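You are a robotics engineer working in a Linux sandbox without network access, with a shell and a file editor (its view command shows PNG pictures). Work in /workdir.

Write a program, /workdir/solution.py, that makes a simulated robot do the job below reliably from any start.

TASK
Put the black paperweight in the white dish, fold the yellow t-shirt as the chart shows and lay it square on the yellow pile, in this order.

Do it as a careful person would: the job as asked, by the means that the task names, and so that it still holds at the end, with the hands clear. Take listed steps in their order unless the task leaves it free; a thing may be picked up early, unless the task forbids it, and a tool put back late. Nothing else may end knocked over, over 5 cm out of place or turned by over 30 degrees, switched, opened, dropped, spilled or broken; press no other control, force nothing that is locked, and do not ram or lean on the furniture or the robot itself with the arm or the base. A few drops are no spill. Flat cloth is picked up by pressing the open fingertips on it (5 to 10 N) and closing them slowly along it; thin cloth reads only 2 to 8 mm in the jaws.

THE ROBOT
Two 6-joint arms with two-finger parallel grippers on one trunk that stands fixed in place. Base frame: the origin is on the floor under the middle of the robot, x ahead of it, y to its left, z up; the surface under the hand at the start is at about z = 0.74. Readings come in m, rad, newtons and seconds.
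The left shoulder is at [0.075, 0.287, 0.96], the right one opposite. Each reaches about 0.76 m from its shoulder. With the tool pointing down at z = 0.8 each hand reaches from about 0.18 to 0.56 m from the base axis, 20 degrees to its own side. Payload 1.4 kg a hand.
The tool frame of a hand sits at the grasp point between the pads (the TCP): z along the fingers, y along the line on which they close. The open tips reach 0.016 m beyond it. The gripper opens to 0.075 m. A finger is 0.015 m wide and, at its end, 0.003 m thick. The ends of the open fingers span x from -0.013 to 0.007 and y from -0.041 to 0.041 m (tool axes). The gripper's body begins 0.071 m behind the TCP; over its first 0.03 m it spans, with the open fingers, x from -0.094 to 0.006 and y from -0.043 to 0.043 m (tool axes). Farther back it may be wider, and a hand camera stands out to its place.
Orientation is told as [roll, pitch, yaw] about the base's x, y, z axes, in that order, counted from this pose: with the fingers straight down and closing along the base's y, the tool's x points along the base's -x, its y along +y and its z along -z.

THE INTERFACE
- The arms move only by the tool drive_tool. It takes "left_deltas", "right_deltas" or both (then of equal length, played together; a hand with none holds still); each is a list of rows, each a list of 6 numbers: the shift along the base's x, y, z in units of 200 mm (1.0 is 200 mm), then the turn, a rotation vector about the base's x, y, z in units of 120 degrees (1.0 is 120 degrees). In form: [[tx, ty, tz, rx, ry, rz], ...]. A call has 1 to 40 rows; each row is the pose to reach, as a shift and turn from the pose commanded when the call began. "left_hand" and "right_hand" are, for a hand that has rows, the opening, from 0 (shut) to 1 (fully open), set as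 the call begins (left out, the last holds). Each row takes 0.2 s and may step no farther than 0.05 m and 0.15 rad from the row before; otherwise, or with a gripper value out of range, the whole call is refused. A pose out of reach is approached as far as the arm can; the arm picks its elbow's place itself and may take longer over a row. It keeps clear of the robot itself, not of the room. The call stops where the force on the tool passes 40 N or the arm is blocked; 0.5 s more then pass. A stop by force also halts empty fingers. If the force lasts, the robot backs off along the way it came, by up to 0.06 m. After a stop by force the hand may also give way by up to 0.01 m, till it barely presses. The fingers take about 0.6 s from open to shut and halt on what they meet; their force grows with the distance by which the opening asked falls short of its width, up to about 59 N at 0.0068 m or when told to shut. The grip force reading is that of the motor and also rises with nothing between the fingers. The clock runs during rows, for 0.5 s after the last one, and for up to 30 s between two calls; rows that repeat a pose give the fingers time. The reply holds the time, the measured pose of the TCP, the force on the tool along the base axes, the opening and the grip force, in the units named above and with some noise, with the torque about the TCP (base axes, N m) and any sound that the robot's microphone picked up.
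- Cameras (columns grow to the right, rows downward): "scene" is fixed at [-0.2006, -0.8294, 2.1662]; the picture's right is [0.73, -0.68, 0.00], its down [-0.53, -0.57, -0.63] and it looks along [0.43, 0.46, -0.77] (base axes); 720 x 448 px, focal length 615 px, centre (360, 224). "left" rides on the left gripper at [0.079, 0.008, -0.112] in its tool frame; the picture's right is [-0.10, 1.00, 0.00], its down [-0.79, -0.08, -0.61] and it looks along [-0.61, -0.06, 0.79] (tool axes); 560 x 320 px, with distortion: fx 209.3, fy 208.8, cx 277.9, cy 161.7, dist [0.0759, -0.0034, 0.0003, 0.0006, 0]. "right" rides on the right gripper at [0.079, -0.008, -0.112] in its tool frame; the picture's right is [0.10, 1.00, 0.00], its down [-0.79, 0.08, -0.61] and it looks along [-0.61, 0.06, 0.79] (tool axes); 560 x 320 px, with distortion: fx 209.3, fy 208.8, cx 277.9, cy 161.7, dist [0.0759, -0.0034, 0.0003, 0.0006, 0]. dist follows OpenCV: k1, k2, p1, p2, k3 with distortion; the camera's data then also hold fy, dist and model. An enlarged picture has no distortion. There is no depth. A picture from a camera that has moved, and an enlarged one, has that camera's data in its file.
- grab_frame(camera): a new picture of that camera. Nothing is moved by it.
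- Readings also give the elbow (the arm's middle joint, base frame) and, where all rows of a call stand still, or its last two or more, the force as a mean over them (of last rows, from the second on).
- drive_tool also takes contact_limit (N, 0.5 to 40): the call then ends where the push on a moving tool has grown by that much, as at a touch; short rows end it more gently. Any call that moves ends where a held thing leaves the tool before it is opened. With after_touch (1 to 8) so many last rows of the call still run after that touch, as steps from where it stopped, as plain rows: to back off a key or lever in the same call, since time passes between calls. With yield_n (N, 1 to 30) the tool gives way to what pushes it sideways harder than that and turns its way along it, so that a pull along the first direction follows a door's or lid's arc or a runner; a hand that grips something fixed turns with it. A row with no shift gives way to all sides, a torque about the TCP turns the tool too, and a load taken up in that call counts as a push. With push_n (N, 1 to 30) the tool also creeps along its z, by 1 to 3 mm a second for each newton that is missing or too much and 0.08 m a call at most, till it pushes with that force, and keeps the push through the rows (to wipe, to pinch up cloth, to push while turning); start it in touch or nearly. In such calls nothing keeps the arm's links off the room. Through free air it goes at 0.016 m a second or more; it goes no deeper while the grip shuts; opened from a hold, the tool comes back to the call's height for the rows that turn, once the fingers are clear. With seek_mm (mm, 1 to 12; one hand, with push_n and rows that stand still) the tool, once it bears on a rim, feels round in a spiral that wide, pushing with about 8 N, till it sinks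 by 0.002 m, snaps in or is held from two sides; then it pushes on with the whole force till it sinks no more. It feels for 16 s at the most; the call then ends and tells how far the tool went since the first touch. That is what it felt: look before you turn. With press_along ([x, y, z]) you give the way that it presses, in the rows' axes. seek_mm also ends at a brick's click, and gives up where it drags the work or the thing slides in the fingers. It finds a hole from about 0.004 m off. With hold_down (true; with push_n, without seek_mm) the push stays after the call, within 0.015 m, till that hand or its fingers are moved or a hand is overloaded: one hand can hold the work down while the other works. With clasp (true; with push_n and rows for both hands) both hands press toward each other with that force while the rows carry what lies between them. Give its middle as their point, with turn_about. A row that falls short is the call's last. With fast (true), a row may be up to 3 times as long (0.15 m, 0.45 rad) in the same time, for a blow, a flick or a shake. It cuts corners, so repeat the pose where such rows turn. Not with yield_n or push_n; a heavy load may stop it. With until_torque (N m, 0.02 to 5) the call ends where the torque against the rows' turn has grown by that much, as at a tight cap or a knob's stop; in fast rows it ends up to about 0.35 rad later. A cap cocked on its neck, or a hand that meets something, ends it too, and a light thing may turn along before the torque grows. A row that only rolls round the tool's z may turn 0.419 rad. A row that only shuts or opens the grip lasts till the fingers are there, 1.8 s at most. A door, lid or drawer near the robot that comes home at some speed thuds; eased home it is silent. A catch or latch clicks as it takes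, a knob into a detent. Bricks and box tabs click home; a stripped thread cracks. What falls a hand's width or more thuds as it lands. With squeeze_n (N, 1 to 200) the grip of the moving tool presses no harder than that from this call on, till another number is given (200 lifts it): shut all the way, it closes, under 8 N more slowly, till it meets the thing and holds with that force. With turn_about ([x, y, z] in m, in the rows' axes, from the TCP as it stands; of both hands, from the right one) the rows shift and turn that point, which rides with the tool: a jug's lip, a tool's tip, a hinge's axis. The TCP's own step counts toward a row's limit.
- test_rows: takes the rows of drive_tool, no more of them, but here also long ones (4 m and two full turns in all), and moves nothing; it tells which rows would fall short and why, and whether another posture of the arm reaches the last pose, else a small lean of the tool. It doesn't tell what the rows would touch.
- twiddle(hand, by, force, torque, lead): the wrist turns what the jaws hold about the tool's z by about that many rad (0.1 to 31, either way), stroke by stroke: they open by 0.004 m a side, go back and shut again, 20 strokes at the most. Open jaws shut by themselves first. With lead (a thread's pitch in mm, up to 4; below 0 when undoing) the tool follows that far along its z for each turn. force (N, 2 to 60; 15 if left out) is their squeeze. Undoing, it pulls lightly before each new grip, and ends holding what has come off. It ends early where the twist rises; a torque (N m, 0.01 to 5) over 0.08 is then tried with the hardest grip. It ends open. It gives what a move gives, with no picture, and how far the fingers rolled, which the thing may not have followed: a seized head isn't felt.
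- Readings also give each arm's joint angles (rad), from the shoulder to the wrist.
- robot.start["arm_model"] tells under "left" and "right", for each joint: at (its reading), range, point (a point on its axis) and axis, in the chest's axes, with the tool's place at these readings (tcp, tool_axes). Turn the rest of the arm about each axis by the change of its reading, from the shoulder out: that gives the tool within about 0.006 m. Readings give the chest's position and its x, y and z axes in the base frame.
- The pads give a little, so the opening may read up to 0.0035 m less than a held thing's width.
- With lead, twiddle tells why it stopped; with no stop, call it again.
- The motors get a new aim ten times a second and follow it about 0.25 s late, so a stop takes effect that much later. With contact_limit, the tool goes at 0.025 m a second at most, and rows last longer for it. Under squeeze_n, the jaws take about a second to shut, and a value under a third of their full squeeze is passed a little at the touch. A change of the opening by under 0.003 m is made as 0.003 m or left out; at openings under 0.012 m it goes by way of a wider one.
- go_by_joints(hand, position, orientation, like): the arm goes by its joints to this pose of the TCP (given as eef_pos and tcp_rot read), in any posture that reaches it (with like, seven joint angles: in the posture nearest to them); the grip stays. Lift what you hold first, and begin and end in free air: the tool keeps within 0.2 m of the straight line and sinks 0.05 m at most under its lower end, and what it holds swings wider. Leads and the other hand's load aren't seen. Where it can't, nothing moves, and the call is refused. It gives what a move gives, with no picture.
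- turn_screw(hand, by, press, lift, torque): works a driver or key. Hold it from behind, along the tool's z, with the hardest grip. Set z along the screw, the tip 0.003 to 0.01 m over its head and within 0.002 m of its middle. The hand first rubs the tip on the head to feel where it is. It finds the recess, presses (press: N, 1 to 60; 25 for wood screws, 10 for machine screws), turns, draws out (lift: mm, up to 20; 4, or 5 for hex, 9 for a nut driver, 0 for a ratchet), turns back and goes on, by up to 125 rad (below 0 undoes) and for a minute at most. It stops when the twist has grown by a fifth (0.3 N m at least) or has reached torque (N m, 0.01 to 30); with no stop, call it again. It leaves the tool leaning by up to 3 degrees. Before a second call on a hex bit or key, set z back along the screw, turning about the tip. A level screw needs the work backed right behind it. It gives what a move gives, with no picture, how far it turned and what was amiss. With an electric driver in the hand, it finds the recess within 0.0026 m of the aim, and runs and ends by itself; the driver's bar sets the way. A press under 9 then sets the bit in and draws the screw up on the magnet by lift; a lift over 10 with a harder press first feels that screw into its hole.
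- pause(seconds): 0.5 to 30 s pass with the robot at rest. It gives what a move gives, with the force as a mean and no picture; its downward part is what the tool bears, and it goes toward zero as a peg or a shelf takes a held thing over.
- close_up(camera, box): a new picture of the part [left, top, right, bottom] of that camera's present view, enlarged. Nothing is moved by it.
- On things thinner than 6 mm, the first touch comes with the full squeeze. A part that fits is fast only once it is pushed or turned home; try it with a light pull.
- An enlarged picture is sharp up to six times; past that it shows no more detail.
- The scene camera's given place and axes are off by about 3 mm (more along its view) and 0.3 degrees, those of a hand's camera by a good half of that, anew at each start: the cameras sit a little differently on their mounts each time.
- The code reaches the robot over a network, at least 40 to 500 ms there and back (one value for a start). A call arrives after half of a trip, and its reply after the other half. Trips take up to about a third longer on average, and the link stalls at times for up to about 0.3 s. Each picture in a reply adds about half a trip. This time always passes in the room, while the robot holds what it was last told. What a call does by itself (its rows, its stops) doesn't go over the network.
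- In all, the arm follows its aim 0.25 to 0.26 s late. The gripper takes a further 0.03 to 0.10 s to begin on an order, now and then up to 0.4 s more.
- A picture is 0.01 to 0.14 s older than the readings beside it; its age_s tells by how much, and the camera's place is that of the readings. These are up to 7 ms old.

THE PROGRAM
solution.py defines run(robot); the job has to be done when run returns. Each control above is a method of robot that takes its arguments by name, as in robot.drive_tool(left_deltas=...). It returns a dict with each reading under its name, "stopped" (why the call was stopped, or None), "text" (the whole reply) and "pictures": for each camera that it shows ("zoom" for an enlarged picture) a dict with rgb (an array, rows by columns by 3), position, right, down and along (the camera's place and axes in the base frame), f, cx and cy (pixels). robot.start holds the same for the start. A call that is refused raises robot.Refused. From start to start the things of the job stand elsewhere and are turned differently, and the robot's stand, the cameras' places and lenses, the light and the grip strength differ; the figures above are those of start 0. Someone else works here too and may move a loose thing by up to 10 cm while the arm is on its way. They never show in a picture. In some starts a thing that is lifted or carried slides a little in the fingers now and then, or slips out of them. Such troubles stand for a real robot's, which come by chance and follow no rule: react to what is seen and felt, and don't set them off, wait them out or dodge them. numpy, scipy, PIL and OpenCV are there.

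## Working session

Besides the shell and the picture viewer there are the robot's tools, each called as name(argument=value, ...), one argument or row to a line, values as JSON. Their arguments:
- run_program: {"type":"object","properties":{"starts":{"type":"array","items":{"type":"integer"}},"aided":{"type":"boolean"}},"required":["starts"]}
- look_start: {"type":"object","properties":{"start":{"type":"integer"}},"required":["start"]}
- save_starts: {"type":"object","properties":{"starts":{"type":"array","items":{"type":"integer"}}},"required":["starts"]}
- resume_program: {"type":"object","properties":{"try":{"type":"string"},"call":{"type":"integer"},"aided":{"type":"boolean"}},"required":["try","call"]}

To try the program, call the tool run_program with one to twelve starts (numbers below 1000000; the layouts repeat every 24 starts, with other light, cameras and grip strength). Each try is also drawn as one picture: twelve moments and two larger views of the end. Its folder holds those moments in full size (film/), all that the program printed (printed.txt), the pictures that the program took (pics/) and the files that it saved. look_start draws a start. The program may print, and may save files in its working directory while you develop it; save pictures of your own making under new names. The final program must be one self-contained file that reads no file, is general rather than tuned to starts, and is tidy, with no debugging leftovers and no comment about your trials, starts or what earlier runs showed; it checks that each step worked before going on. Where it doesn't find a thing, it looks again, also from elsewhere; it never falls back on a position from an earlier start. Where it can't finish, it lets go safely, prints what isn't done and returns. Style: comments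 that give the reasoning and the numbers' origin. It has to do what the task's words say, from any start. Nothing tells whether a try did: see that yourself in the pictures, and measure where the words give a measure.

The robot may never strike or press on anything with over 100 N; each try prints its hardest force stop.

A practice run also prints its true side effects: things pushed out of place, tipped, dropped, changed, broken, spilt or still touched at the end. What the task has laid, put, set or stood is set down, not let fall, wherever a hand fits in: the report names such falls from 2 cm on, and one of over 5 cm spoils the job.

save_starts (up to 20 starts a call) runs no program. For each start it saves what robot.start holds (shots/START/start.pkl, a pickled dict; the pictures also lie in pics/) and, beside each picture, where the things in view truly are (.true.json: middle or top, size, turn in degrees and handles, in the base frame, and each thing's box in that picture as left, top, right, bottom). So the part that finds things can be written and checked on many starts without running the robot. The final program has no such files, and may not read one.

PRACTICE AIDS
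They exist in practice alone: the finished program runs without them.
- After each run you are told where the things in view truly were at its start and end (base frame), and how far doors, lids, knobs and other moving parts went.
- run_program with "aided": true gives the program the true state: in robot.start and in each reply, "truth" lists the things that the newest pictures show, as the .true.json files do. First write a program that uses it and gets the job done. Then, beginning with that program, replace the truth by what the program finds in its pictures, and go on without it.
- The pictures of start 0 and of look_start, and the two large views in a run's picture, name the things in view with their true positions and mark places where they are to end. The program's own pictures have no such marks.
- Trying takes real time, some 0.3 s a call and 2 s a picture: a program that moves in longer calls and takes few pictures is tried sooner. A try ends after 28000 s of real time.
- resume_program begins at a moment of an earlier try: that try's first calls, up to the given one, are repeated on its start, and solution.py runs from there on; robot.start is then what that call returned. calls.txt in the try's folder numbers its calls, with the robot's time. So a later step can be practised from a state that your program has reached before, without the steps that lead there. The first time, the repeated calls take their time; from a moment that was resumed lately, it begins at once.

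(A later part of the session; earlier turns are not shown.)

View /tmp/sheet.png

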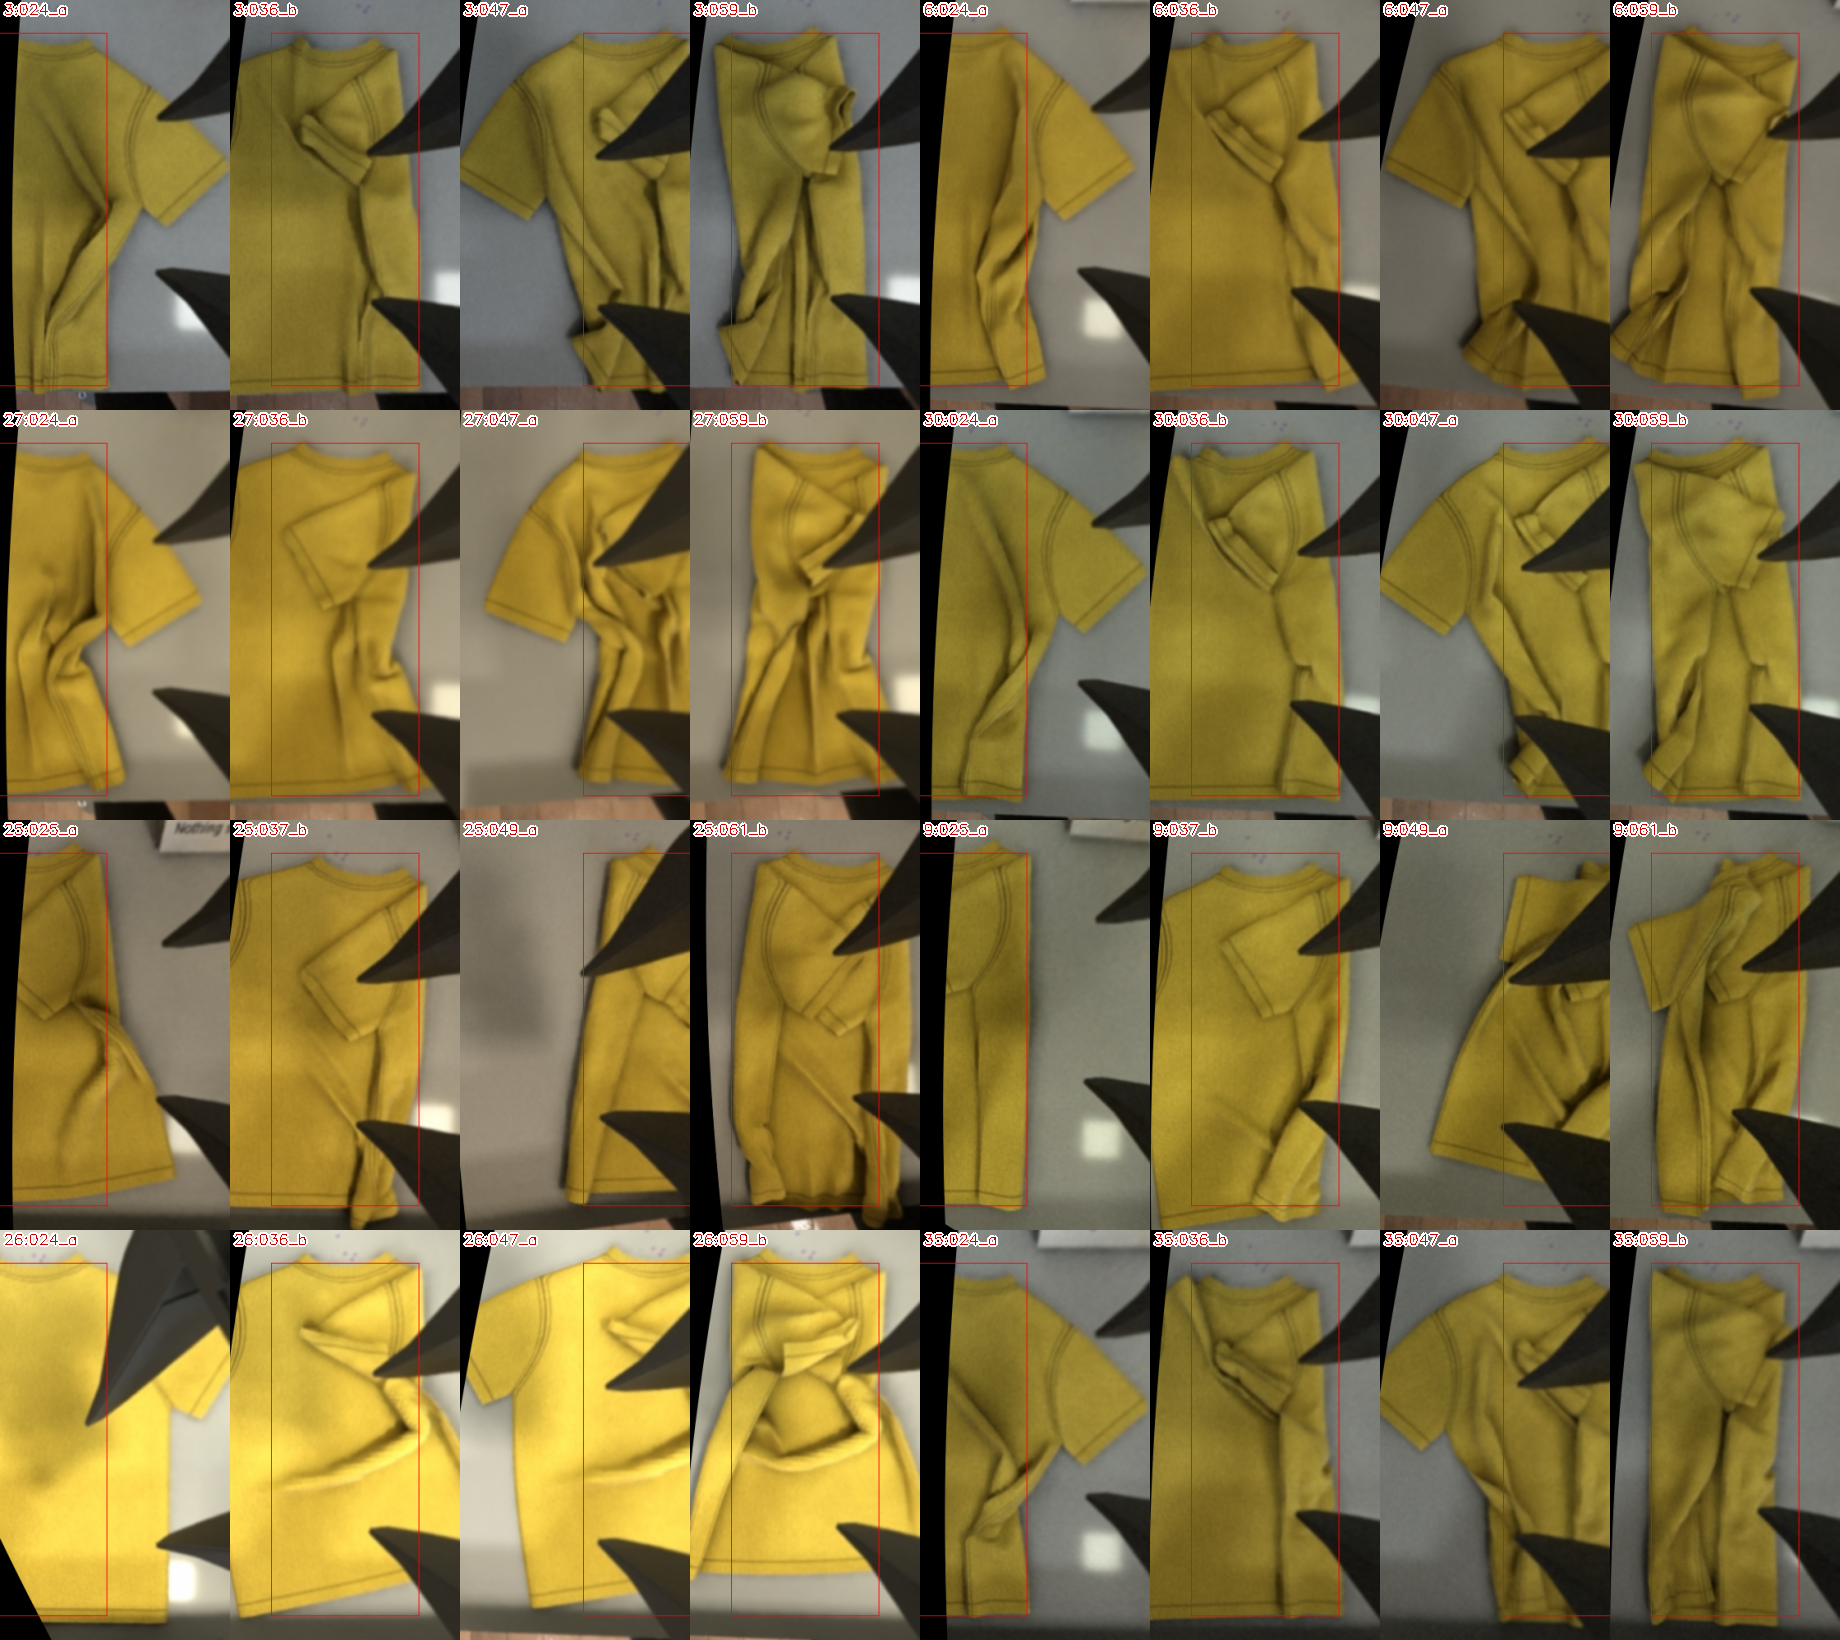

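```bash
cd /workdir; ls dev; wc -l dev/*.py; cat dev/core.py
```

```text
an12.py
an9.py
build.py
camfit.py
camfit2.py
camfit3.py
camfit4.py
cols.py
core.py
dbg.py
e1.py
e10.py
e11.py
e12.py
e13.py
e14.py
e15.py
e16.py
e2.py
e3.py
e4.py
e5.py
e6.py
e7.py
e8.py
e9.py
fitcal.py
fitcal2.py
fitcal3.py
gfit.py
gfit2.py
grid.py
kin.py
late.py
lib0.py
lib1.py
off.py
rect.py
sh.py
sheet.py
side2.py
side3.py
spheres.pkl
steps.py
t1.py
tmpl.py
zs.py
    23 dev/an12.py
    17 dev/an9.py
     8 dev/build.py
    58 dev/camfit.py
    43 dev/camfit2.py
    45 dev/camfit3.py
    46 dev/camfit4.py
    11 dev/cols.py
   477 dev/core.py
    53 dev/dbg.py
    24 dev/e1.py
    12 dev/e10.py
     6 dev/e11.py
    20 dev/e12.py
     4 dev/e13.py
    11 dev/e14.py
    10 dev/e15.py
    12 dev/e16.py
    32 dev/e2.py
    15 dev/e3.py
    32 dev/e4.py
    27 dev/e5.py
    19 dev/e6.py
    61 dev/e7.py
    28 dev/e8.py
    30 dev/e9.py
    23 dev/fitcal.py
    36 dev/fitcal2.py
    19 dev/fitcal3.py
    27 dev/gfit.py
    36 dev/gfit2.py
    19 dev/grid.py
    31 dev/kin.py
    87 dev/late.py
    70 dev/lib0.py
   122 dev/lib1.py
    19 dev/off.py
    27 dev/rect.py
    12 dev/sh.py
    18 dev/sheet.py
    30 dev/side2.py
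    65 dev/side3.py
    86 dev/steps.py
    18 dev/t1.py
    28 dev/tmpl.py
     8 dev/zs.py
  1905 total
from collections import namedtuple

import cv2
import numpy as np
from scipy.optimize import least_squares
from scipy.spatial import cKDTree
from scipy.spatial.transform import Rotation

LEFT, RIGHT = "left", "right"
SIDE = {LEFT: 1, RIGHT: -1}
TABLE = 0.74
FULL_OPENING = 0.075
UP = np.array([0.0, 0.0, 1.0])
# Tool axes with the fingers straight down and closing along the base's y.
FINGERS_DOWN = np.diag([-1.0, 1.0, -1.0])
# The middle of the fingers' ends, in the tool frame (from the robot's description).
TIP = np.array([-0.003, 0.0, 0.016])

# The joints act as springs (N m/rad) behind dry friction, which leaves each so many
# rad short of its aim. Both follow from comparing the commands with the readings.
STIFFNESS = np.array([80.0, 80.0, 80.0, 13.0, 10.0, 10.0])
FRICTION = np.array([0.003, 0.020, 0.012, 0.010, 0.011, 0.011])

# A goal for a hand: where the fingertips truly are, the tool's axes, and how hard (N)
# the tips press down.
Pose = namedtuple("Pose", "tip axes press", defaults=[0.0])


class Trouble(Exception):
    """A step did not work and cannot be put right."""


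def vec(*values):
    return np.array(values, float)


def unit(v):
    return v / np.linalg.norm(v)


def rotation(rotvec):
    return cv2.Rodrigues(np.asarray(rotvec, float))[0]


def turn_between(a, b):
    """The rotation vector that takes the axes a to the axes b."""
    return Rotation.from_matrix(b @ a.T).as_rotvec()


def heading(degrees):
    return vec(np.cos(np.radians(degrees)), np.sin(np.radians(degrees)), 0)


def bearing(v):
    return np.degrees(np.arctan2(v[1], v[0]))


def tool_axes(yaw, tilt=0.0, roll=0.0):
    """Fingers down, their tips swung toward the heading yaw by tilt and to its left by
    roll (degrees). With no roll the jaws close on a level line across that heading."""
    turn = Rotation.from_euler("ZXY", [yaw, roll, -tilt], degrees=True)
    return turn.as_matrix() @ FINGERS_DOWN


def lean(toward, tilt):
    """The turn that swings the fingertips toward this heading by tilt (degrees)."""
    return rotation(heading(toward - 90) * np.radians(tilt))


def touching(point, axes):
    """The pose in which the lowest corner of the fingers' ends is at the point."""
    return Pose(point + axes[:, 0] * 0.008 * np.clip(axes[2, 0] / 0.15, -1, 1), axes)


class Frame:
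    """A place on the table: u runs along the heading yaw, v to its left."""

    def __init__(self, x, y, yaw):
        self.origin, self.yaw = vec(x, y, TABLE), yaw
        self.u, self.v = heading(yaw), heading(yaw + 90)

    def __call__(self, u, v, height=0.0):
        return self.origin + u * self.u + v * self.v + height * UP

    def local(self, points):
        return (np.asarray(points) - self.origin) @ np.c_[self.u, self.v]


class Arm:
    """The kinematics of one arm, as read and as it truly is."""

    # The true arm differs from the read one by an offset of each joint (6 values), by
    # a shift of the fingertips in mid reach (3) and one of the camera on its mount (3).
    # These are their usual sizes, from the robot's description.
    USUAL_ERROR = np.r_[np.radians([0.8, 0.8, 0.8, 2.5, 2.5, 2.0]), 0.005, 0.005, 0.0015, [0.002] * 3]

    def __init__(self, name, model, chest):
        self.name = name
        self.joints = [i for i, (low, high) in enumerate(model["range"]) if high > low]
        self.zero, self.limits, self.points, self.axes = (
            np.array(model[key])[self.joints] for key in ("at", "range", "point", "axis"))
        self.points = self.points + chest
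        self.axes /= np.linalg.norm(self.axes, axis=1, keepdims=True)
        self.tcp = np.array(model["tcp"]) + chest
        self.tool = Rotation.from_matrix(np.array(model["tool_axes"]).T).as_matrix()
        self.base = self.points[0] * [1, 1, 0]
        self.error = np.zeros(12)
        self.mid_jacobian = np.zeros((3, 6))
        ahead = -20 * SIDE[name]
        self.mid, _ = self.solve(Pose(self.base + 0.45 * heading(ahead) + TABLE * UP, tool_axes(ahead)), self.zero)
        self.mid_jacobian = self.read_pose(self.mid)[2][:3]

    def read_pose(self, q):
        """The TCP, the tool's axes and the fingertips' Jacobian that the readings q imply."""
        turn, shift, points, axes = np.eye(3), np.zeros(3), [], []
        for point, axis, angle in zip(self.points, self.axes, q - self.zero):
            points.append(turn @ point + shift)
            axes.append(turn @ axis)
            turn = turn @ rotation(axis * angle)
            shift = points[-1] - turn @ point
        tcp, tool, axes = turn @ self.tcp + shift, turn @ self.tool, np.array(axes)
        return tcp, tool, np.r_[np.cross(axes, tcp + tool @ TIP - np.array(points)).T, axes.T]

    def true_pose(self, q, error=None):
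        """The true fingertips, tool axes and Jacobian at the readings q."""
        error = self.error if error is None else error
        tcp, tool, jacobian = self.read_pose(q + error[:6])
        return tcp + tool @ TIP + error[6:9] - self.mid_jacobian @ error[:6], tool, jacobian

    def solve(self, pose, q, margin=0.0):
        """The readings that bring the hand truly to the pose, and by how much they miss it."""
        low, high = self.limits[:, 0] + margin, self.limits[:, 1] - margin
        # The elbow is nearly straight at 0.5 rad, and the arm then follows badly.
        low[2] = 0.45 + margin
        weight = np.repeat([1.0, 0.3], 3)
        for _ in range(40):
            tip, tool, jacobian = self.true_pose(q)
            miss = weight * np.r_[pose.tip - tip, turn_between(tool, pose.axes)]
            if np.abs(miss).max() < 1e-4:
                break
            jacobian = weight[:, None] * jacobian
            step = jacobian.T @ np.linalg.solve(jacobian @ jacobian.T + 1e-4 * np.eye(6), miss)
            q = np.clip(q + step * min(1.0, 0.4 / np.abs(step).max()), low, high)
        return q, np.linalg.norm(miss)

    def reaches(self, pose):
        return self.solve(pose, self.mid, margin=0.05)[1] < 1e-3

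    def bearing(self, point):
        return bearing(point - self.base)


class Hands:
    """Moves both arms through true fingertip poses."""

    def __init__(self, robot):
        self.robot, self.state = robot, dict(robot.start)
        chest = np.array(self.state["chest position"])
        self.arm = {h: Arm(h, self.state["arm_model"][h], chest) for h in SIDE}
        self.command, self.aim, self.lead, self.goal = {}, {}, {}, {}
        for hand in SIDE:
            self.start_from_reading(hand)

    def call(self, control, **arguments):
        reply = getattr(self.robot, control)(**arguments)
        self.state.update(reply)
        return reply

    def angles(self, hand):
        return np.array(self.state[hand + "_joint angles"])[self.arm[hand].joints]

    def reading(self, hand):
        turn = Rotation.from_euler("xyz", self.state[hand + "_tcp_rot"]).as_matrix()
        return np.array(self.state[hand + "_eef_pos"]), turn @ FINGERS_DOWN

    def where(self, hand):
        return Pose(*self.arm[hand].true_pose(self.angles(hand))[:2])

    def opening(self, hand):
        return self.state[hand + "_opening"]

    def start_from_reading(self, hand):
        """At the start and after a stop the robot's command is its measured pose."""
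        self.command[hand] = self.reading(hand)
        self.aim[hand], self.lead[hand] = self.angles(hand), np.zeros(6)
        self.goal[hand] = self.where(hand)

    def command_for(self, hand, pose):
        """The pose to command so that the soft joints end at the wanted one: each is
        led by its friction, and wound up by the torque that the press takes."""
        arm = self.arm[hand]
        q, _ = arm.solve(pose, self.aim[hand])
        q = q - arm.true_pose(q)[2][2] * pose.press / STIFFNESS
        # The friction changes sides within the first 0.004 rad of a move.
        self.lead[hand] = np.clip(self.lead[hand] + (q - self.aim[hand]) / 0.002, -1, 1)
        self.aim[hand] = q
        return arm.read_pose(q + FRICTION * self.lead[hand])[:2]

    def move(self, paths, speed=0.2, opening=None, rest=0, **options):
        """Takes the hands together through their lists of poses, at no more than speed
        (m/s), and stays for rest rows. The opening (m) is set first. Returns why the
        robot stopped short, or None."""
        paths = {h: [path] if isinstance(path, Pose) else path for h, path in paths.items()}
        rows = {h: [] for h in paths}
        for ends in zip(*paths.values()):
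            starts = [self.goal[h] for h in paths]
            # A row lasts 0.2 s. A turn of 1 rad counts as a way of 0.25 m.
            way = max(max(np.linalg.norm(b.tip - a.tip), 0.25 * np.linalg.norm(turn_between(a.axes, b.axes)),
                          0.004 * abs(b.press - a.press)) for a, b in zip(starts, ends))
            steps = max(1, int(np.ceil(way / (0.2 * speed))))
            for step in range(1, steps + 1):
                aims = [self.command_for(h, between(a, b, step / steps)) for h, a, b in zip(paths, starts, ends)]
                lasts = [rows[h][-1] if rows[h] else self.command[h] for h in paths]
                # The robot takes steps of up to 0.05 m and 0.15 rad.
                parts = max(max(np.linalg.norm(b[0] - a[0]) / 0.049, np.linalg.norm(turn_between(a[1], b[1])) / 0.147)
                            for a, b in zip(lasts, aims))
                parts = max(1, int(np.ceil(parts)))
                for hand, a, b in zip(paths, lasts, aims):
                    rows[hand] += [between(Pose(*a), Pose(*b), (i + 1) / parts)[:2] for i in range(parts)]
            self.goal.update(zip(paths, ends))
        for hand in paths:
            rows[hand] += rows[hand][-1:] * rest
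            if opening is not None:
                options[hand + "_hand"] = (opening[hand] if isinstance(opening, dict) else opening) / FULL_OPENING
        while any(rows.values()):
            for hand in paths:
                tcp, tool = self.command[hand]
                part, rows[hand] = rows[hand][:40], rows[hand][40:]
                options[hand + "_deltas"] = [
                    np.r_[(p - tcp) / 0.2, turn_between(tool, axes) / np.radians(120)].tolist() for p, axes in part]
                self.command[hand] = part[-1]
            reply = self.call("drive_tool", **options)
            if reply["stopped"]:
                for hand in paths:
                    self.start_from_reading(hand)
                return reply["stopped"]
            for hand in paths:
                if hand + " hand out of reach" in reply["text"]:
                    # The robot now counts from the pose that it got to instead.
                    self.command[hand] = self.arm[hand].read_pose(self.angles(hand) + FRICTION * self.lead[hand])[:2]
        return None

    def shift(self, hands, by, **options):
        return self.move({h: Pose(self.goal[h].tip + by, self.goal[h].axes) for h in hands}, **options)

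    def set_opening(self, hands, opening, **options):
        return self.move({h: self.goal[h] for h in hands}, opening=opening, **options)

    def reachable(self, hand, tip, yaw, least=0.0, most=50.0, roll=0.0):
        """The pose at tip with the least outward tilt that the arm reaches."""
        for tilt in np.arange(least, most + 1, 2.5):
            pose = Pose(tip, tool_axes(yaw, tilt, roll))
            if self.arm[hand].reaches(pose):
                return pose
        raise Trouble(f"the {hand} hand does not reach {tip.round(2)}")

    def stretched(self, hand, tip, axes, most=50.0):
        """The pose at tip with these axes, leant away from the shoulder as far as it takes."""
        arm = self.arm[hand]
        for tilt in np.arange(0, most + 1, 2.5):
            pose = Pose(tip, lean(arm.bearing(tip), tilt) @ axes)
            if arm.reaches(pose):
                return pose
        raise Trouble(f"the {hand} hand does not reach {tip.round(2)}")

    def look(self, hand):
        picture = self.call("grab_frame", camera=hand)["pictures"][hand]
        return View(picture, self.arm[hand], self.angles(hand), *self.reading(hand))


def between(a, b, share):
    return Pose(a.tip + share * (b.tip - a.tip), rotation(share * turn_between(a.axes, b.axes)) @ a.axes,
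                a.press + share * (b.press - a.press))


# ---------------------------------------------------------------------------- seeing

# Lack of blue, as a share of the brightness: about 0.28 on the cloth and under 0.08 on
# the table, whatever the light. The cloth's edge is half way.
YELLOW = 0.165


def sample(image, pixels):
    """The image's values at these (column, row) places; pixel centres lie at halves."""
    at = np.asarray(pixels, np.float32) - 0.5
    flat = at.ndim == 2
    values = cv2.remap(image, at[None] if flat else at, None, cv2.INTER_LINEAR, borderMode=cv2.BORDER_CONSTANT)
    return values[0] if flat else values


class View:
    """A picture of a hand camera, placed by the present calibration of its arm."""

    def __init__(self, picture, arm, angles, tcp, tool):
        self.arm, self.angles = arm, angles
        self.mount = tool.T @ (picture["position"] - tcp) - TIP
        self.mount_axes = tool.T @ np.c_[picture["right"], picture["down"], picture["along"]]
        self.lens = np.array([[picture["f"], 0, picture["cx"]],
                              [0, picture.get("fy", picture["f"]), picture["cy"]], [0, 0, 1]])
        self.distortion = np.array(picture.get("dist", np.zeros(5)), float)
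        self.rgb = cv2.GaussianBlur(picture["rgb"].astype(np.float32), (0, 0), 0.7)
        red, green, blue = cv2.split(self.rgb)
        self.yellow = (np.minimum(red, 1.15 * green) - blue) / (red + green + blue + 30)
        self.yellow[green < 0.72 * red] = 0  # brown wood is no cloth
        self.edge_rays, self.beside_rays = self.cloth_edges()

    def camera(self, error=None):
        error = self.arm.error if error is None else error
        tip, tool, _ = self.arm.true_pose(self.angles, error)
        return tip + tool @ (self.mount + error[9:]), tool @ self.mount_axes

    def rays(self, pixels):
        if not len(pixels):
            return np.zeros((0, 3))
        flat = cv2.undistortPoints(np.asarray(pixels, float).reshape(-1, 1, 2), self.lens, self.distortion)[:, 0]
        return np.c_[flat, np.ones(len(flat))]

    def on_plane(self, rays, z, error=None):
        """Where the rays meet the height z; rays near the horizon end far away."""
        place, axes = self.camera(error)
        rays = rays @ axes.T
        return place + rays * ((place[2] - z) / np.maximum(-rays[:, 2], 0.05))[:, None]

    def pixels(self, points):
        place, axes = self.camera()
        seen = (points - place) @ axes
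        flat = seen[..., :2] / np.maximum(seen[..., 2:], 1e-3)
        square = (flat ** 2).sum(-1, keepdims=True)
        # The tangential terms move a point by under half a pixel; past the picture's
        # corners the radial ones would fold back.
        k1, k2 = self.distortion[:2]
        flat = flat * np.where(square < 4, 1 + k1 * square + k2 * square ** 2, 2)
        return flat * np.diag(self.lens)[:2] + self.lens[:2, 2]

    def cloth_edges(self):
        """Rays to where yellow cloth borders on the table, and to one pixel farther out."""
        contours, _ = cv2.findContours((self.yellow > YELLOW).astype(np.uint8), cv2.RETR_LIST, cv2.CHAIN_APPROX_NONE)
        points = [contour[::2, 0] + 0.5 for contour in contours if len(contour) > 60]
        if not points:
            return np.zeros((2, 0, 3))
        points = np.vstack(points)
        smooth = cv2.GaussianBlur(self.yellow, (0, 0), 1.2)
        outward = -np.c_[sample(cv2.Sobel(smooth, -1, 1, 0), points), sample(cv2.Sobel(smooth, -1, 0, 1), points)]
        outward /= np.linalg.norm(outward, axis=1, keepdims=True) + 1e-9
        here, next_out = sample(self.yellow, points), sample(self.yellow, points + outward)
        points = points + outward * np.clip((here - YELLOW) / np.maximum(here - next_out, 1e-3), 0, 1.5)[:, None]
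        # The table is about 0.8 as bright as the cloth, the fingers in front of it 0.3.
        inside, outside = (sample(self.rgb, points + side * outward)[:, 1] for side in (-3, 3))
        good = (outside > 0.55 * inside) & (sample(self.yellow, points + 4 * outward) < 0.75 * YELLOW)
        good &= (points > 4).all(1) & (points < np.array(self.yellow.shape[::-1]) - 4).all(1)
        return self.rays(points[good]), self.rays(points[good] + outward[good])

    def outline(self, low, high):
        """The cloth's edges in the base frame, for cloth that bulges between the heights
        low and high: the camera sees the foot of a side that faces it, else the top.
        Gives the points, their outward normals and the size of a pixel across each."""
        place = self.camera()[0]
        points = self.on_plane(self.edge_rays, high)
        along = np.cross(self.edge_rays, np.c_[(self.beside_rays - self.edge_rays)[:, 1::-1] * [1, -1], 0 * points[:, 0]])
        normals = along @ self.camera()[1].T * [1, 1, 0]
        across = self.on_plane(self.beside_rays, high) - points
        pixel = (across * normals).sum(1) / (np.linalg.norm(normals, axis=1) + 1e-12)
        normals = normals * (np.sign(pixel) / (np.linalg.norm(normals, axis=1) + 1e-12))[:, None]
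        heights = np.where(((place - points) * normals).sum(1) > 0, low, high)
        return self.on_plane(self.edge_rays, heights), normals, np.abs(pixel) + 1e-9


class Shape:
    """A closed outline, as close points with their outward normals."""

    def __init__(self, corners):
        self.corners = np.array(corners, float)
        points, normals = [], []
        for a, b in zip(self.corners, np.roll(self.corners, -1, axis=0)):
            count = max(1, int(np.linalg.norm(b - a) / 0.002))
            points += [a + (b - a) * (i + 0.5) / count for i in range(count)]
            normals += [unit(vec(a[1] - b[1], b[0] - a[0]))] * count
        self.points, self.normals = np.array(points), np.array(normals)
        # Edges that face another way count as farther off: 0.03 m for a radian.
        self.tree = cKDTree(np.c_[self.points, 0.03 * self.normals])

    def match(self, frame, points, normals, gate):
        """Which edge points lie within gate of this outline, and the nearest place on it."""
        local, facing = frame.local(points), frame.local(frame.origin + normals)
        nearest = self.tree.query(np.c_[local, 0.03 * facing])[1]
        good = np.linalg.norm(local - self.points[nearest], axis=1) < gate
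        return good & ((facing * self.normals[nearest]).sum(1) > 0.8), nearest


# Half of the flat shirt's outline (u from the hem, v from the middle), as the cameras
# measure it: hem corner, armpit, cuff, shoulder, collar.
HALF_SHIRT = [(0, 0.1668), (0.262, 0.1672), (0.249, 0.205), (0.341, 0.262), (0.392, 0.180), (0.420, 0.108),
              (0.432, 0.078), (0.446, 0.055), (0.439, 0.036), (0.434, 0.015)]
FLAT_SHIRT = Shape(HALF_SHIRT + [(u, -v) for u, v in HALF_SHIRT[::-1]])
SHIRT_HEIGHTS = TABLE + 0.001, TABLE + 0.004


def calibrate(views, shirt, gates, anchor=None):
    """Fits the flat shirt's place and the errors of the arms to the views together.
    Returns the shirt's frame and the number of edge points that agree with it."""
    arms = list({view.arm.name: view.arm for view in views}.values())
    usual = np.tile(Arm.USUAL_ERROR, len(arms))
    for gate in gates:
        matches = []
        for view in views:
            points, normals, pixel = view.outline(*SHIRT_HEIGHTS)
            good, nearest = FLAT_SHIRT.match(shirt, points, normals, gate + 2 * pixel)
            # Neighbouring points err alike, so each counts as much less sure than a pixel.
            doubt = 4 * np.hypot(pixel[good], 0.001)
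            matches.append((view, view.edge_rays[good], points[good, 2], nearest[good], doubt))

        def misfit(x):
            frame, errors = Frame(*x[:3]), dict(zip(arms, x[3:].reshape(-1, 12)))
            parts = []
            for view, rays, heights, nearest, doubt in matches:
                off = frame.local(view.on_plane(rays, heights, errors[view.arm])) - FLAT_SHIRT.points[nearest]
                off = (off * FLAT_SHIRT.normals[nearest]).sum(1)
                parts.append(off / doubt / (1 + (3 * off / gate) ** 2) ** 0.25)
            if anchor is not None: parts.append((x[:3] - anchor) / [0.0005, 0.0005, 0.1])
            return np.concatenate(parts + [x[3:] / usual])

        x = np.concatenate([shirt.origin[:2], [shirt.yaw]] + [arm.error for arm in arms])
        x = least_squares(misfit, x, x_scale=np.r_[0.01, 0.01, 1.0, usual], max_nfev=3).x
        shirt = Frame(*x[:3])
        for arm, error in zip(arms, x[3:].reshape(-1, 12)):
            arm.error = error
    return shirt, [len(match[1]) for match in matches]


def rough_shirt(view):
    """Where the flat shirt's outline best covers the edges in this view."""
    points, normals, _ = view.outline(*SHIRT_HEIGHTS)
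    near = np.linalg.norm(points - view.camera()[0], axis=1) < 0.6
    points, normals = points[near], normals[near]
    best, cell = (0, None), 0.01
    # Each edge point votes for the places of the hem's middle that would explain it.
    for yaw in range(-20, 21, 4):
        frame = Frame(0, 0, yaw)
        axes = np.array([frame.u[:2], frame.v[:2]])
        seen, known = np.nonzero(normals[:, :2] @ (FLAT_SHIRT.normals[::5] @ axes).T > 0.96)
        places = points[seen, :2] - FLAT_SHIRT.points[::5][known] @ axes
        votes, xs, ys = np.histogram2d(*places.T, bins=(np.arange(0, 0.6, cell), np.arange(-0.4, 0.6, cell)))
        votes = cv2.GaussianBlur(votes, (0, 0), 1.5)
        i, j = np.unravel_index(votes.argmax(), votes.shape)
        if votes[i, j] > best[0]:
            best = votes[i, j], Frame(xs[i] + cell / 2, ys[j] + cell / 2, yaw)
    return best[1]


def refit(shape, frame, views, near, gates=(0.03, 0.015, 0.006, 0.004), heights=SHIRT_HEIGHTS):
    """Moves the frame until the part of the shape for which near(u, v) holds lies on the
    edges seen. Returns the new frame and the share of that part that was found."""
    points, normals, pixel = map(np.concatenate, zip(*(view.outline(*heights) for view in views)))
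    wanted = near(*shape.points.T)
    pivot = shape.points[wanted].mean(0)
    start = frame

    def placed(x):
        turned = Frame(0, 0, start.yaw + x[2])
        return Frame(*(start(*pivot) - turned(*pivot))[:2] + x[:2], turned.yaw)

    x = np.zeros(3)
    for gate in gates:
        good, nearest = shape.match(placed(x), points, normals, gate + pixel)
        good &= wanted[nearest]

        def misfit(x):
            off = ((placed(x).local(points[good]) - shape.points[nearest[good]]) * shape.normals[nearest[good]]).sum(1)
            # A part is seldom more than 0.02 m and 10 degrees from where it was.
            return np.r_[off / (4 * np.hypot(pixel[good], 0.001)) / (1 + (3 * off / gate) ** 2) ** 0.25,
                         x / [0.02, 0.02, 10]]

        x = least_squares(misfit, x, x_scale=[0.01, 0.01, 5], max_nfev=5).x
    if not good.any():
        return frame, 0.0
    found = cKDTree(placed(x).local(points[good])).query(shape.points[wanted])[0] < 0.006
    return placed(x), found.mean()
```

```bash
cd /workdir; cat dev/dbg.py dev/steps.py dev/build.py
```

```text
# ---- development helpers
import time, json
np.set_printoptions(precision=4, suppress=True, linewidth=190)
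KEYS = __KEYS__
CAL = __CAL__
class Dbg(Hands):
    def __init__(s, robot):
        if CAL: robot.start.setdefault('arm_model',CAL['model']); robot.start.setdefault('chest position',[0,0,0.96])
        super().__init__(robot); s.n=0; s.pics=True; s.t0=time.time(); s.f=open('log.txt','w'); s.scene=robot.start.get('pictures',{}).get('scene'); s.tr={}; s.note(robot.start)
        p=np.r_[robot.start['left_eef_pos'],robot.start['right_eef_pos']]
        s.start=min(KEYS,key=lambda k:np.linalg.norm(p-KEYS[k]))
        if CAL:
            s.start=CAL['start']; s.scene=None
            for h in SIDE:
                s.arm[h].error=np.array(CAL['error'][h]); p=np.array(s.state[h+'_eef_pos']); r=list(s.state[h+'_tcp_rot'])
                s.start_from_reading(h)
                s.call('go_by_joints',hand=h,position=p.tolist(),orientation=r,like=list(s.state[h+'_joint angles']))
    def note(s,r):
        for o in r.get('truth',[]):
            if o['name']=='folded yellow t-shirt' and o['centre'][2]<0.76: continue
            s.tr[o['name']]=o
    def say(s,*a): print(*a,file=s.f,flush=True)
    def call(s, control, **kw):
        r=super().call(control,**kw); s.n+=1; s.note(r)
        for l in r['text'].split('\n'):
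            if 'reach' in l or 'stopped' in l or 'sound' in l or 'hear' in l or 'left the' in l: s.say(f'   !![{s.n}]',l[:330])
        return r
    def move(s, paths, tag='', **kw):
        r=super().move(paths,**kw)
        if tag: s.say(f"[{s.n}] {tag:8} t={s.state['time']:.0f} w={time.time()-s.t0:.0f} "+' | '.join(f"{h[0]} {s.where(h).tip.round(3)} e={((s.where(h).tip-s.goal[h].tip)*1e3).round().astype(int)} {np.degrees(np.linalg.norm(turn_between(s.where(h).axes,s.goal[h].axes))):.0f}d F={np.round(s.state[h+'_wrist_force']).astype(int)} o={s.opening(h)*1e3:.1f}" for h in paths))
        return r
    def zoom(s, p, half=0.15):
        if s.scene is None: s.scene = s.call('grab_frame',camera='scene')['pictures']['scene']
        c = s.scene
        d = np.array(p)-c['position']; z = d@c['along']
        u = c['cx']+c['f']*(d@c['right'])/z; v = c['cy']+c['f']*(d@c['down'])/z; w = c['f']*half/z
        try: s.call('close_up', camera='scene', box=[int(max(0,u-w*1.6)), int(max(0,v-w)), int(min(720,u+w*1.6)), int(min(448,v+w))])
        except Exception as e: s.say('zoom',e)
    def tips(s,h,name=None):
        p=s.call('close_up',camera=h,box=[170,60,390,200])['pictures']['zoom']
        if name: s.save(name,p['rgb'])
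    def save(s,name,rgb): cv2.imwrite(f'{s.n:03d}_{name}.png',np.clip(rgb,0,255).astype(np.uint8)[...,::-1])
    def true_shirt(s):
        c=np.array(s.tr['yellow t-shirt']['own_corners']); o=(c[0]+c[1])/2; return Frame(o[0],o[1],bearing((c[2]+c[3])/2-o))
    def top(s,name,views,F,u=(-0.05,0.5),v=(-0.28,0.28),z=0.005,marks=()):
        U,W=np.meshgrid(np.arange(u[1],u[0],-0.001),np.arange(v[1],v[0],-0.001),indexing='ij')
        P=F.origin+U[...,None]*F.u+W[...,None]*F.v+z*UP; out=[]
        for w in views:
            im=np.clip(sample(w.rgb,w.pixels(P)),0,255).astype(np.uint8)
            for m in marks: cv2.polylines(im,[np.array([((v[1]-b)*1e3,(u[1]-a)*1e3) for a,b in m]).round().astype(np.int32)],True,(255,0,0),1)
            out.append(im)
        s.save(name,np.hstack(out))

def survey(b):
    b.move({LEFT:b.reachable(LEFT,vec(0.38,0.24,0.94),-75),RIGHT:b.reachable(RIGHT,vec(0.36,-0.14,0.94),80)},rest=1,tag='v1')
    views=[b.look(h) for h in SIDE]
    S=rough_shirt(views[0]); T=b.true_shirt(); anchor=np.r_[T.origin[:2],T.yaw]
    S,n=calibrate(views,S,(0.06,0.04,0.02,0.01))
    e=lambda S:np.r_[(S.origin-T.origin)[:2]*1e3,S.yaw-T.yaw].round(1)
    for u,v,z,turn,tilt in ((0.27,0.19,0.87,-40,0),(0.12,0.15,0.9,30,-5),(0.09,0.16,0.83,-40,-10)):
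        g={}
        for h,sg in SIDE.items():
            p=S(u,sg*v,z-TABLE); p[0]=max(p[0],0.27); g[h]=b.reachable(h,p,b.arm[h].bearing(p)+sg*turn,tilt)
        b.move(g,rest=1)
        views+=[b.look(h) for h in SIDE]
        S,n=calibrate(views,S,(0.025,0.01,0.005))
    b.say('shirt',e(S),n)
    S,n=calibrate(views,S,(0.01,0.005),anchor)
    json.dump(dict(model=b.robot.start['arm_model'],error={h:b.arm[h].error.tolist() for h in SIDE},S=[*S.origin[:2],S.yaw]),open('cal.json','w'))
    return S
def up(p,h): return Pose(p.tip+h*UP,p.axes)
def weight(b):
    W=np.array(b.tr['black paperweight']['centre']); D=np.array(b.tr['white dish']['centre'])
    put=b.reachable(RIGHT,vec(D[0],D[1],0.751),b.arm[RIGHT].bearing(D),least=5)
    tilt=np.degrees(np.arccos(-put.axes[2,2]))
    take=Pose(vec(W[0],W[1],0.787),tool_axes(b.arm[RIGHT].bearing(W),tilt))
    b.move({RIGHT:[up(take,0.08)]},opening=0.075); b.move({RIGHT:take},speed=0.1,tag='at w')
    b.set_opening([RIGHT],0,squeeze_n=30,rest=2,tag='grip')
    b.move({RIGHT:[up(take,0.06),up(put,0.09),up(put,0.02)]},tag='carry'); b.move({RIGHT:Pose(put.tip,put.axes,3)},speed=0.05,rest=1,tag='put')
    b.set_opening([RIGHT],0.06); b.move({RIGHT:up(put,0.1)})
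def state(b):
    t=b.tr['yellow t-shirt']; b.say({k:t[k] for k in ('own_corners','neck','top_z','corners') if k in t})
def reach(b,h,p,yaw,least,most=47):
    return touching(p,b.reachable(h,p,yaw,least,most).axes)
def pinch(b,g,opening,slide,force=6):
    hs=list(g)
    b.move({h:up(p,0.012) for h,p in g.items()},opening=opening,speed=0.12,tag='low')
    b.move({h:[p,Pose(p.tip,p.axes,force)] for h,p in g.items()},speed=0.06,tag='press')
    if b.pics:
        for h in hs: b.tips(h,'a'+h[0])
    b.move({h:Pose(p.tip+0.5*slide[h],p.axes,force) for h,p in g.items()},opening=opening/2,speed=0.05,squeeze_n=30)
    b.move({h:Pose(p.tip+slide[h],p.axes,force) for h,p in g.items()},opening=0,speed=0.05,rest=2,tag='pinch')
def back(p,d): return Pose(p.tip-d*p.axes[:,2],p.axes)
def level_grip(b,h,p,yaw):
    """least tilt that keeps the camera off the stand and reaches"""
    for tilt in np.r_[np.arange(0,47,2.5),np.arange(-2.5,-36,-2.5)]:
        g=touching(p,tool_axes(yaw,tilt))
        if (g.tip+g.axes@vec(0.082,0,-0.128))[0]>0.178 and b.arm[h].reaches(g): return g
def air(b,h,p,yaw):
    return level_grip(b,h,p,yaw) or b.stretched(h,p,tool_axes(yaw))
def park(b,h):
    sg=SIDE[h]; b.move({h:[up(b.goal[h],max(0,0.86-b.goal[h].tip[2])),b.reachable(h,vec(0.33,sg*0.36,0.93),0)]},speed=0.3)
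def stroke(b,h,S,sg,grip,inward,region,fold,land,tag):
    P=b.P; op=P['op']; m=vec(1,sg); turn=sg*np.degrees(np.arctan2(inward[0],-inward[1]))
    g=level_grip(b,h,S(*grip*m,0.001),S.yaw+turn)
    b.move({h:[up(b.goal[h],0.02),air(b,h,g.tip-0.09*g.axes[:,2]*[0.8 if g.axes[0,2]>0 else 0,0.8,1],S.yaw+turn)]},opening=0.075,rest=1,speed=0.25,tag='hover')
    view=b.look(h)
    A,n1=refit(FLAT_SHIRT,S,[view],region)
    b.say(tag,h,'refit',round(n1,2),(A(*grip*m)-S(*grip*m))[:2],round(A.yaw-S.yaw,1))
    if b.pics: b.top('hover',[view],S,marks=[S.local(np.array([A(*c) for c in FLAT_SHIRT.corners]))])
    g=air(b,h,A(*grip*m,0.001),A.yaw+turn)
    pinch(b,{h:g},op,{h:(A(*inward*m)-A.origin)*op/2})
    G=grip+inward*op/2; first=S.local(A(*G*m))*m; r=G[1]-fold; last=vec(G[0],G[1]-2*r+P['slack'])
    def pose(s,lift=0,on=0):
        w=first+s*(last-first)+on*inward*[-1,1]
        z=0.001+lift+np.interp(s,[0,0.1,0.3,0.5,0.7,0.9,1],np.array([0,0.3,0.6,0.68,0.52,0.2,0])*r*P['arc']+np.array([0,0.4,0.8,1,1,1,1])*land)
        return air(b,h,S(*w*m,z),S.yaw+turn*(1-2*s))
    b.move({h:[pose(s) for s in (0,0.1,0.3,0.5,0.7,0.9,1)]},speed=0.12,tag='over')
    b.move({h:pose(1,on=P['on'])},opening=0.025,speed=0.06)
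    b.move({h:pose(1,0.05,on=P['on'])})
    b.zoom(S(0.22,0),0.2)
    return A
def side(b,S,sg,fold=0.092):
    P=b.P; tip,low=vec(0.341,0.262),vec(0.249,0.205); t=unit(low-tip); n=vec(-t[1],t[0]); n*=-np.sign(n[1]); m=vec(1,sg)
    u=max(P['u'],0.195-S(0,sg*0.16)[0])
    stroke(b,LEFT,S,sg,vec(u,0.167-P['inside']),vec(0,-1),lambda u,v:(sg*v>0.03)&(u<0.2),P['hemfold'],0.008,'hem')
    for along in np.arange(P['along'],0.09,0.01):
        far=tip+along*t+P['inside']*n
        if level_grip(b,LEFT,S(*far*m,0.001),S.yaw+sg*32): break
    stroke(b,LEFT,S,sg,far,n,lambda u,v:(sg*v>0.172)|((sg*v>0)&(u>0.35)),fold,0.012+0.004*(sg>0),f'sleeve {along:.2f}')
def strip_views(b,S):
    views=[]
    for u in (0.3,0.1):
        p=S(u,0.04,0.21); p[0]=np.clip(p[0],0.3,0.5)
        b.move({LEFT:b.reachable(LEFT,p,-85)},opening=0.075,rest=1,speed=0.3,tag='view'); views.append(b.look(LEFT))
    return views
def overview(b,S,name,marks=()):
    b.top(name,strip_views(b,S),S,marks=marks,v=(-0.16,0.16)); state(b)
import sys,glob,pickle,os,json
K={}
for d in glob.glob('/workdir/shots/*/start.pkl'):
    st=pickle.load(open(d,'rb')); K[int(d.split('/')[-2])]=list(st['left_eef_pos'])+list(st['right_eef_pos'])
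names=[a for a in sys.argv[1:] if not a.startswith('@')]; cal=[a[1:] for a in sys.argv[1:] if a.startswith('@')]
C=dict(json.load(open(f'/workdir/runs/{cal[0]}/cal.json')),start=int(cal[0].split('start')[1])) if cal else None
s=''.join(open(f'/workdir/dev/{n}.py').read() for n in names).replace('__KEYS__',repr(K)).replace('__CAL__',repr(C))
compile(s,'solution.py','exec'); open('/workdir/solution.py','w').write(s)
```

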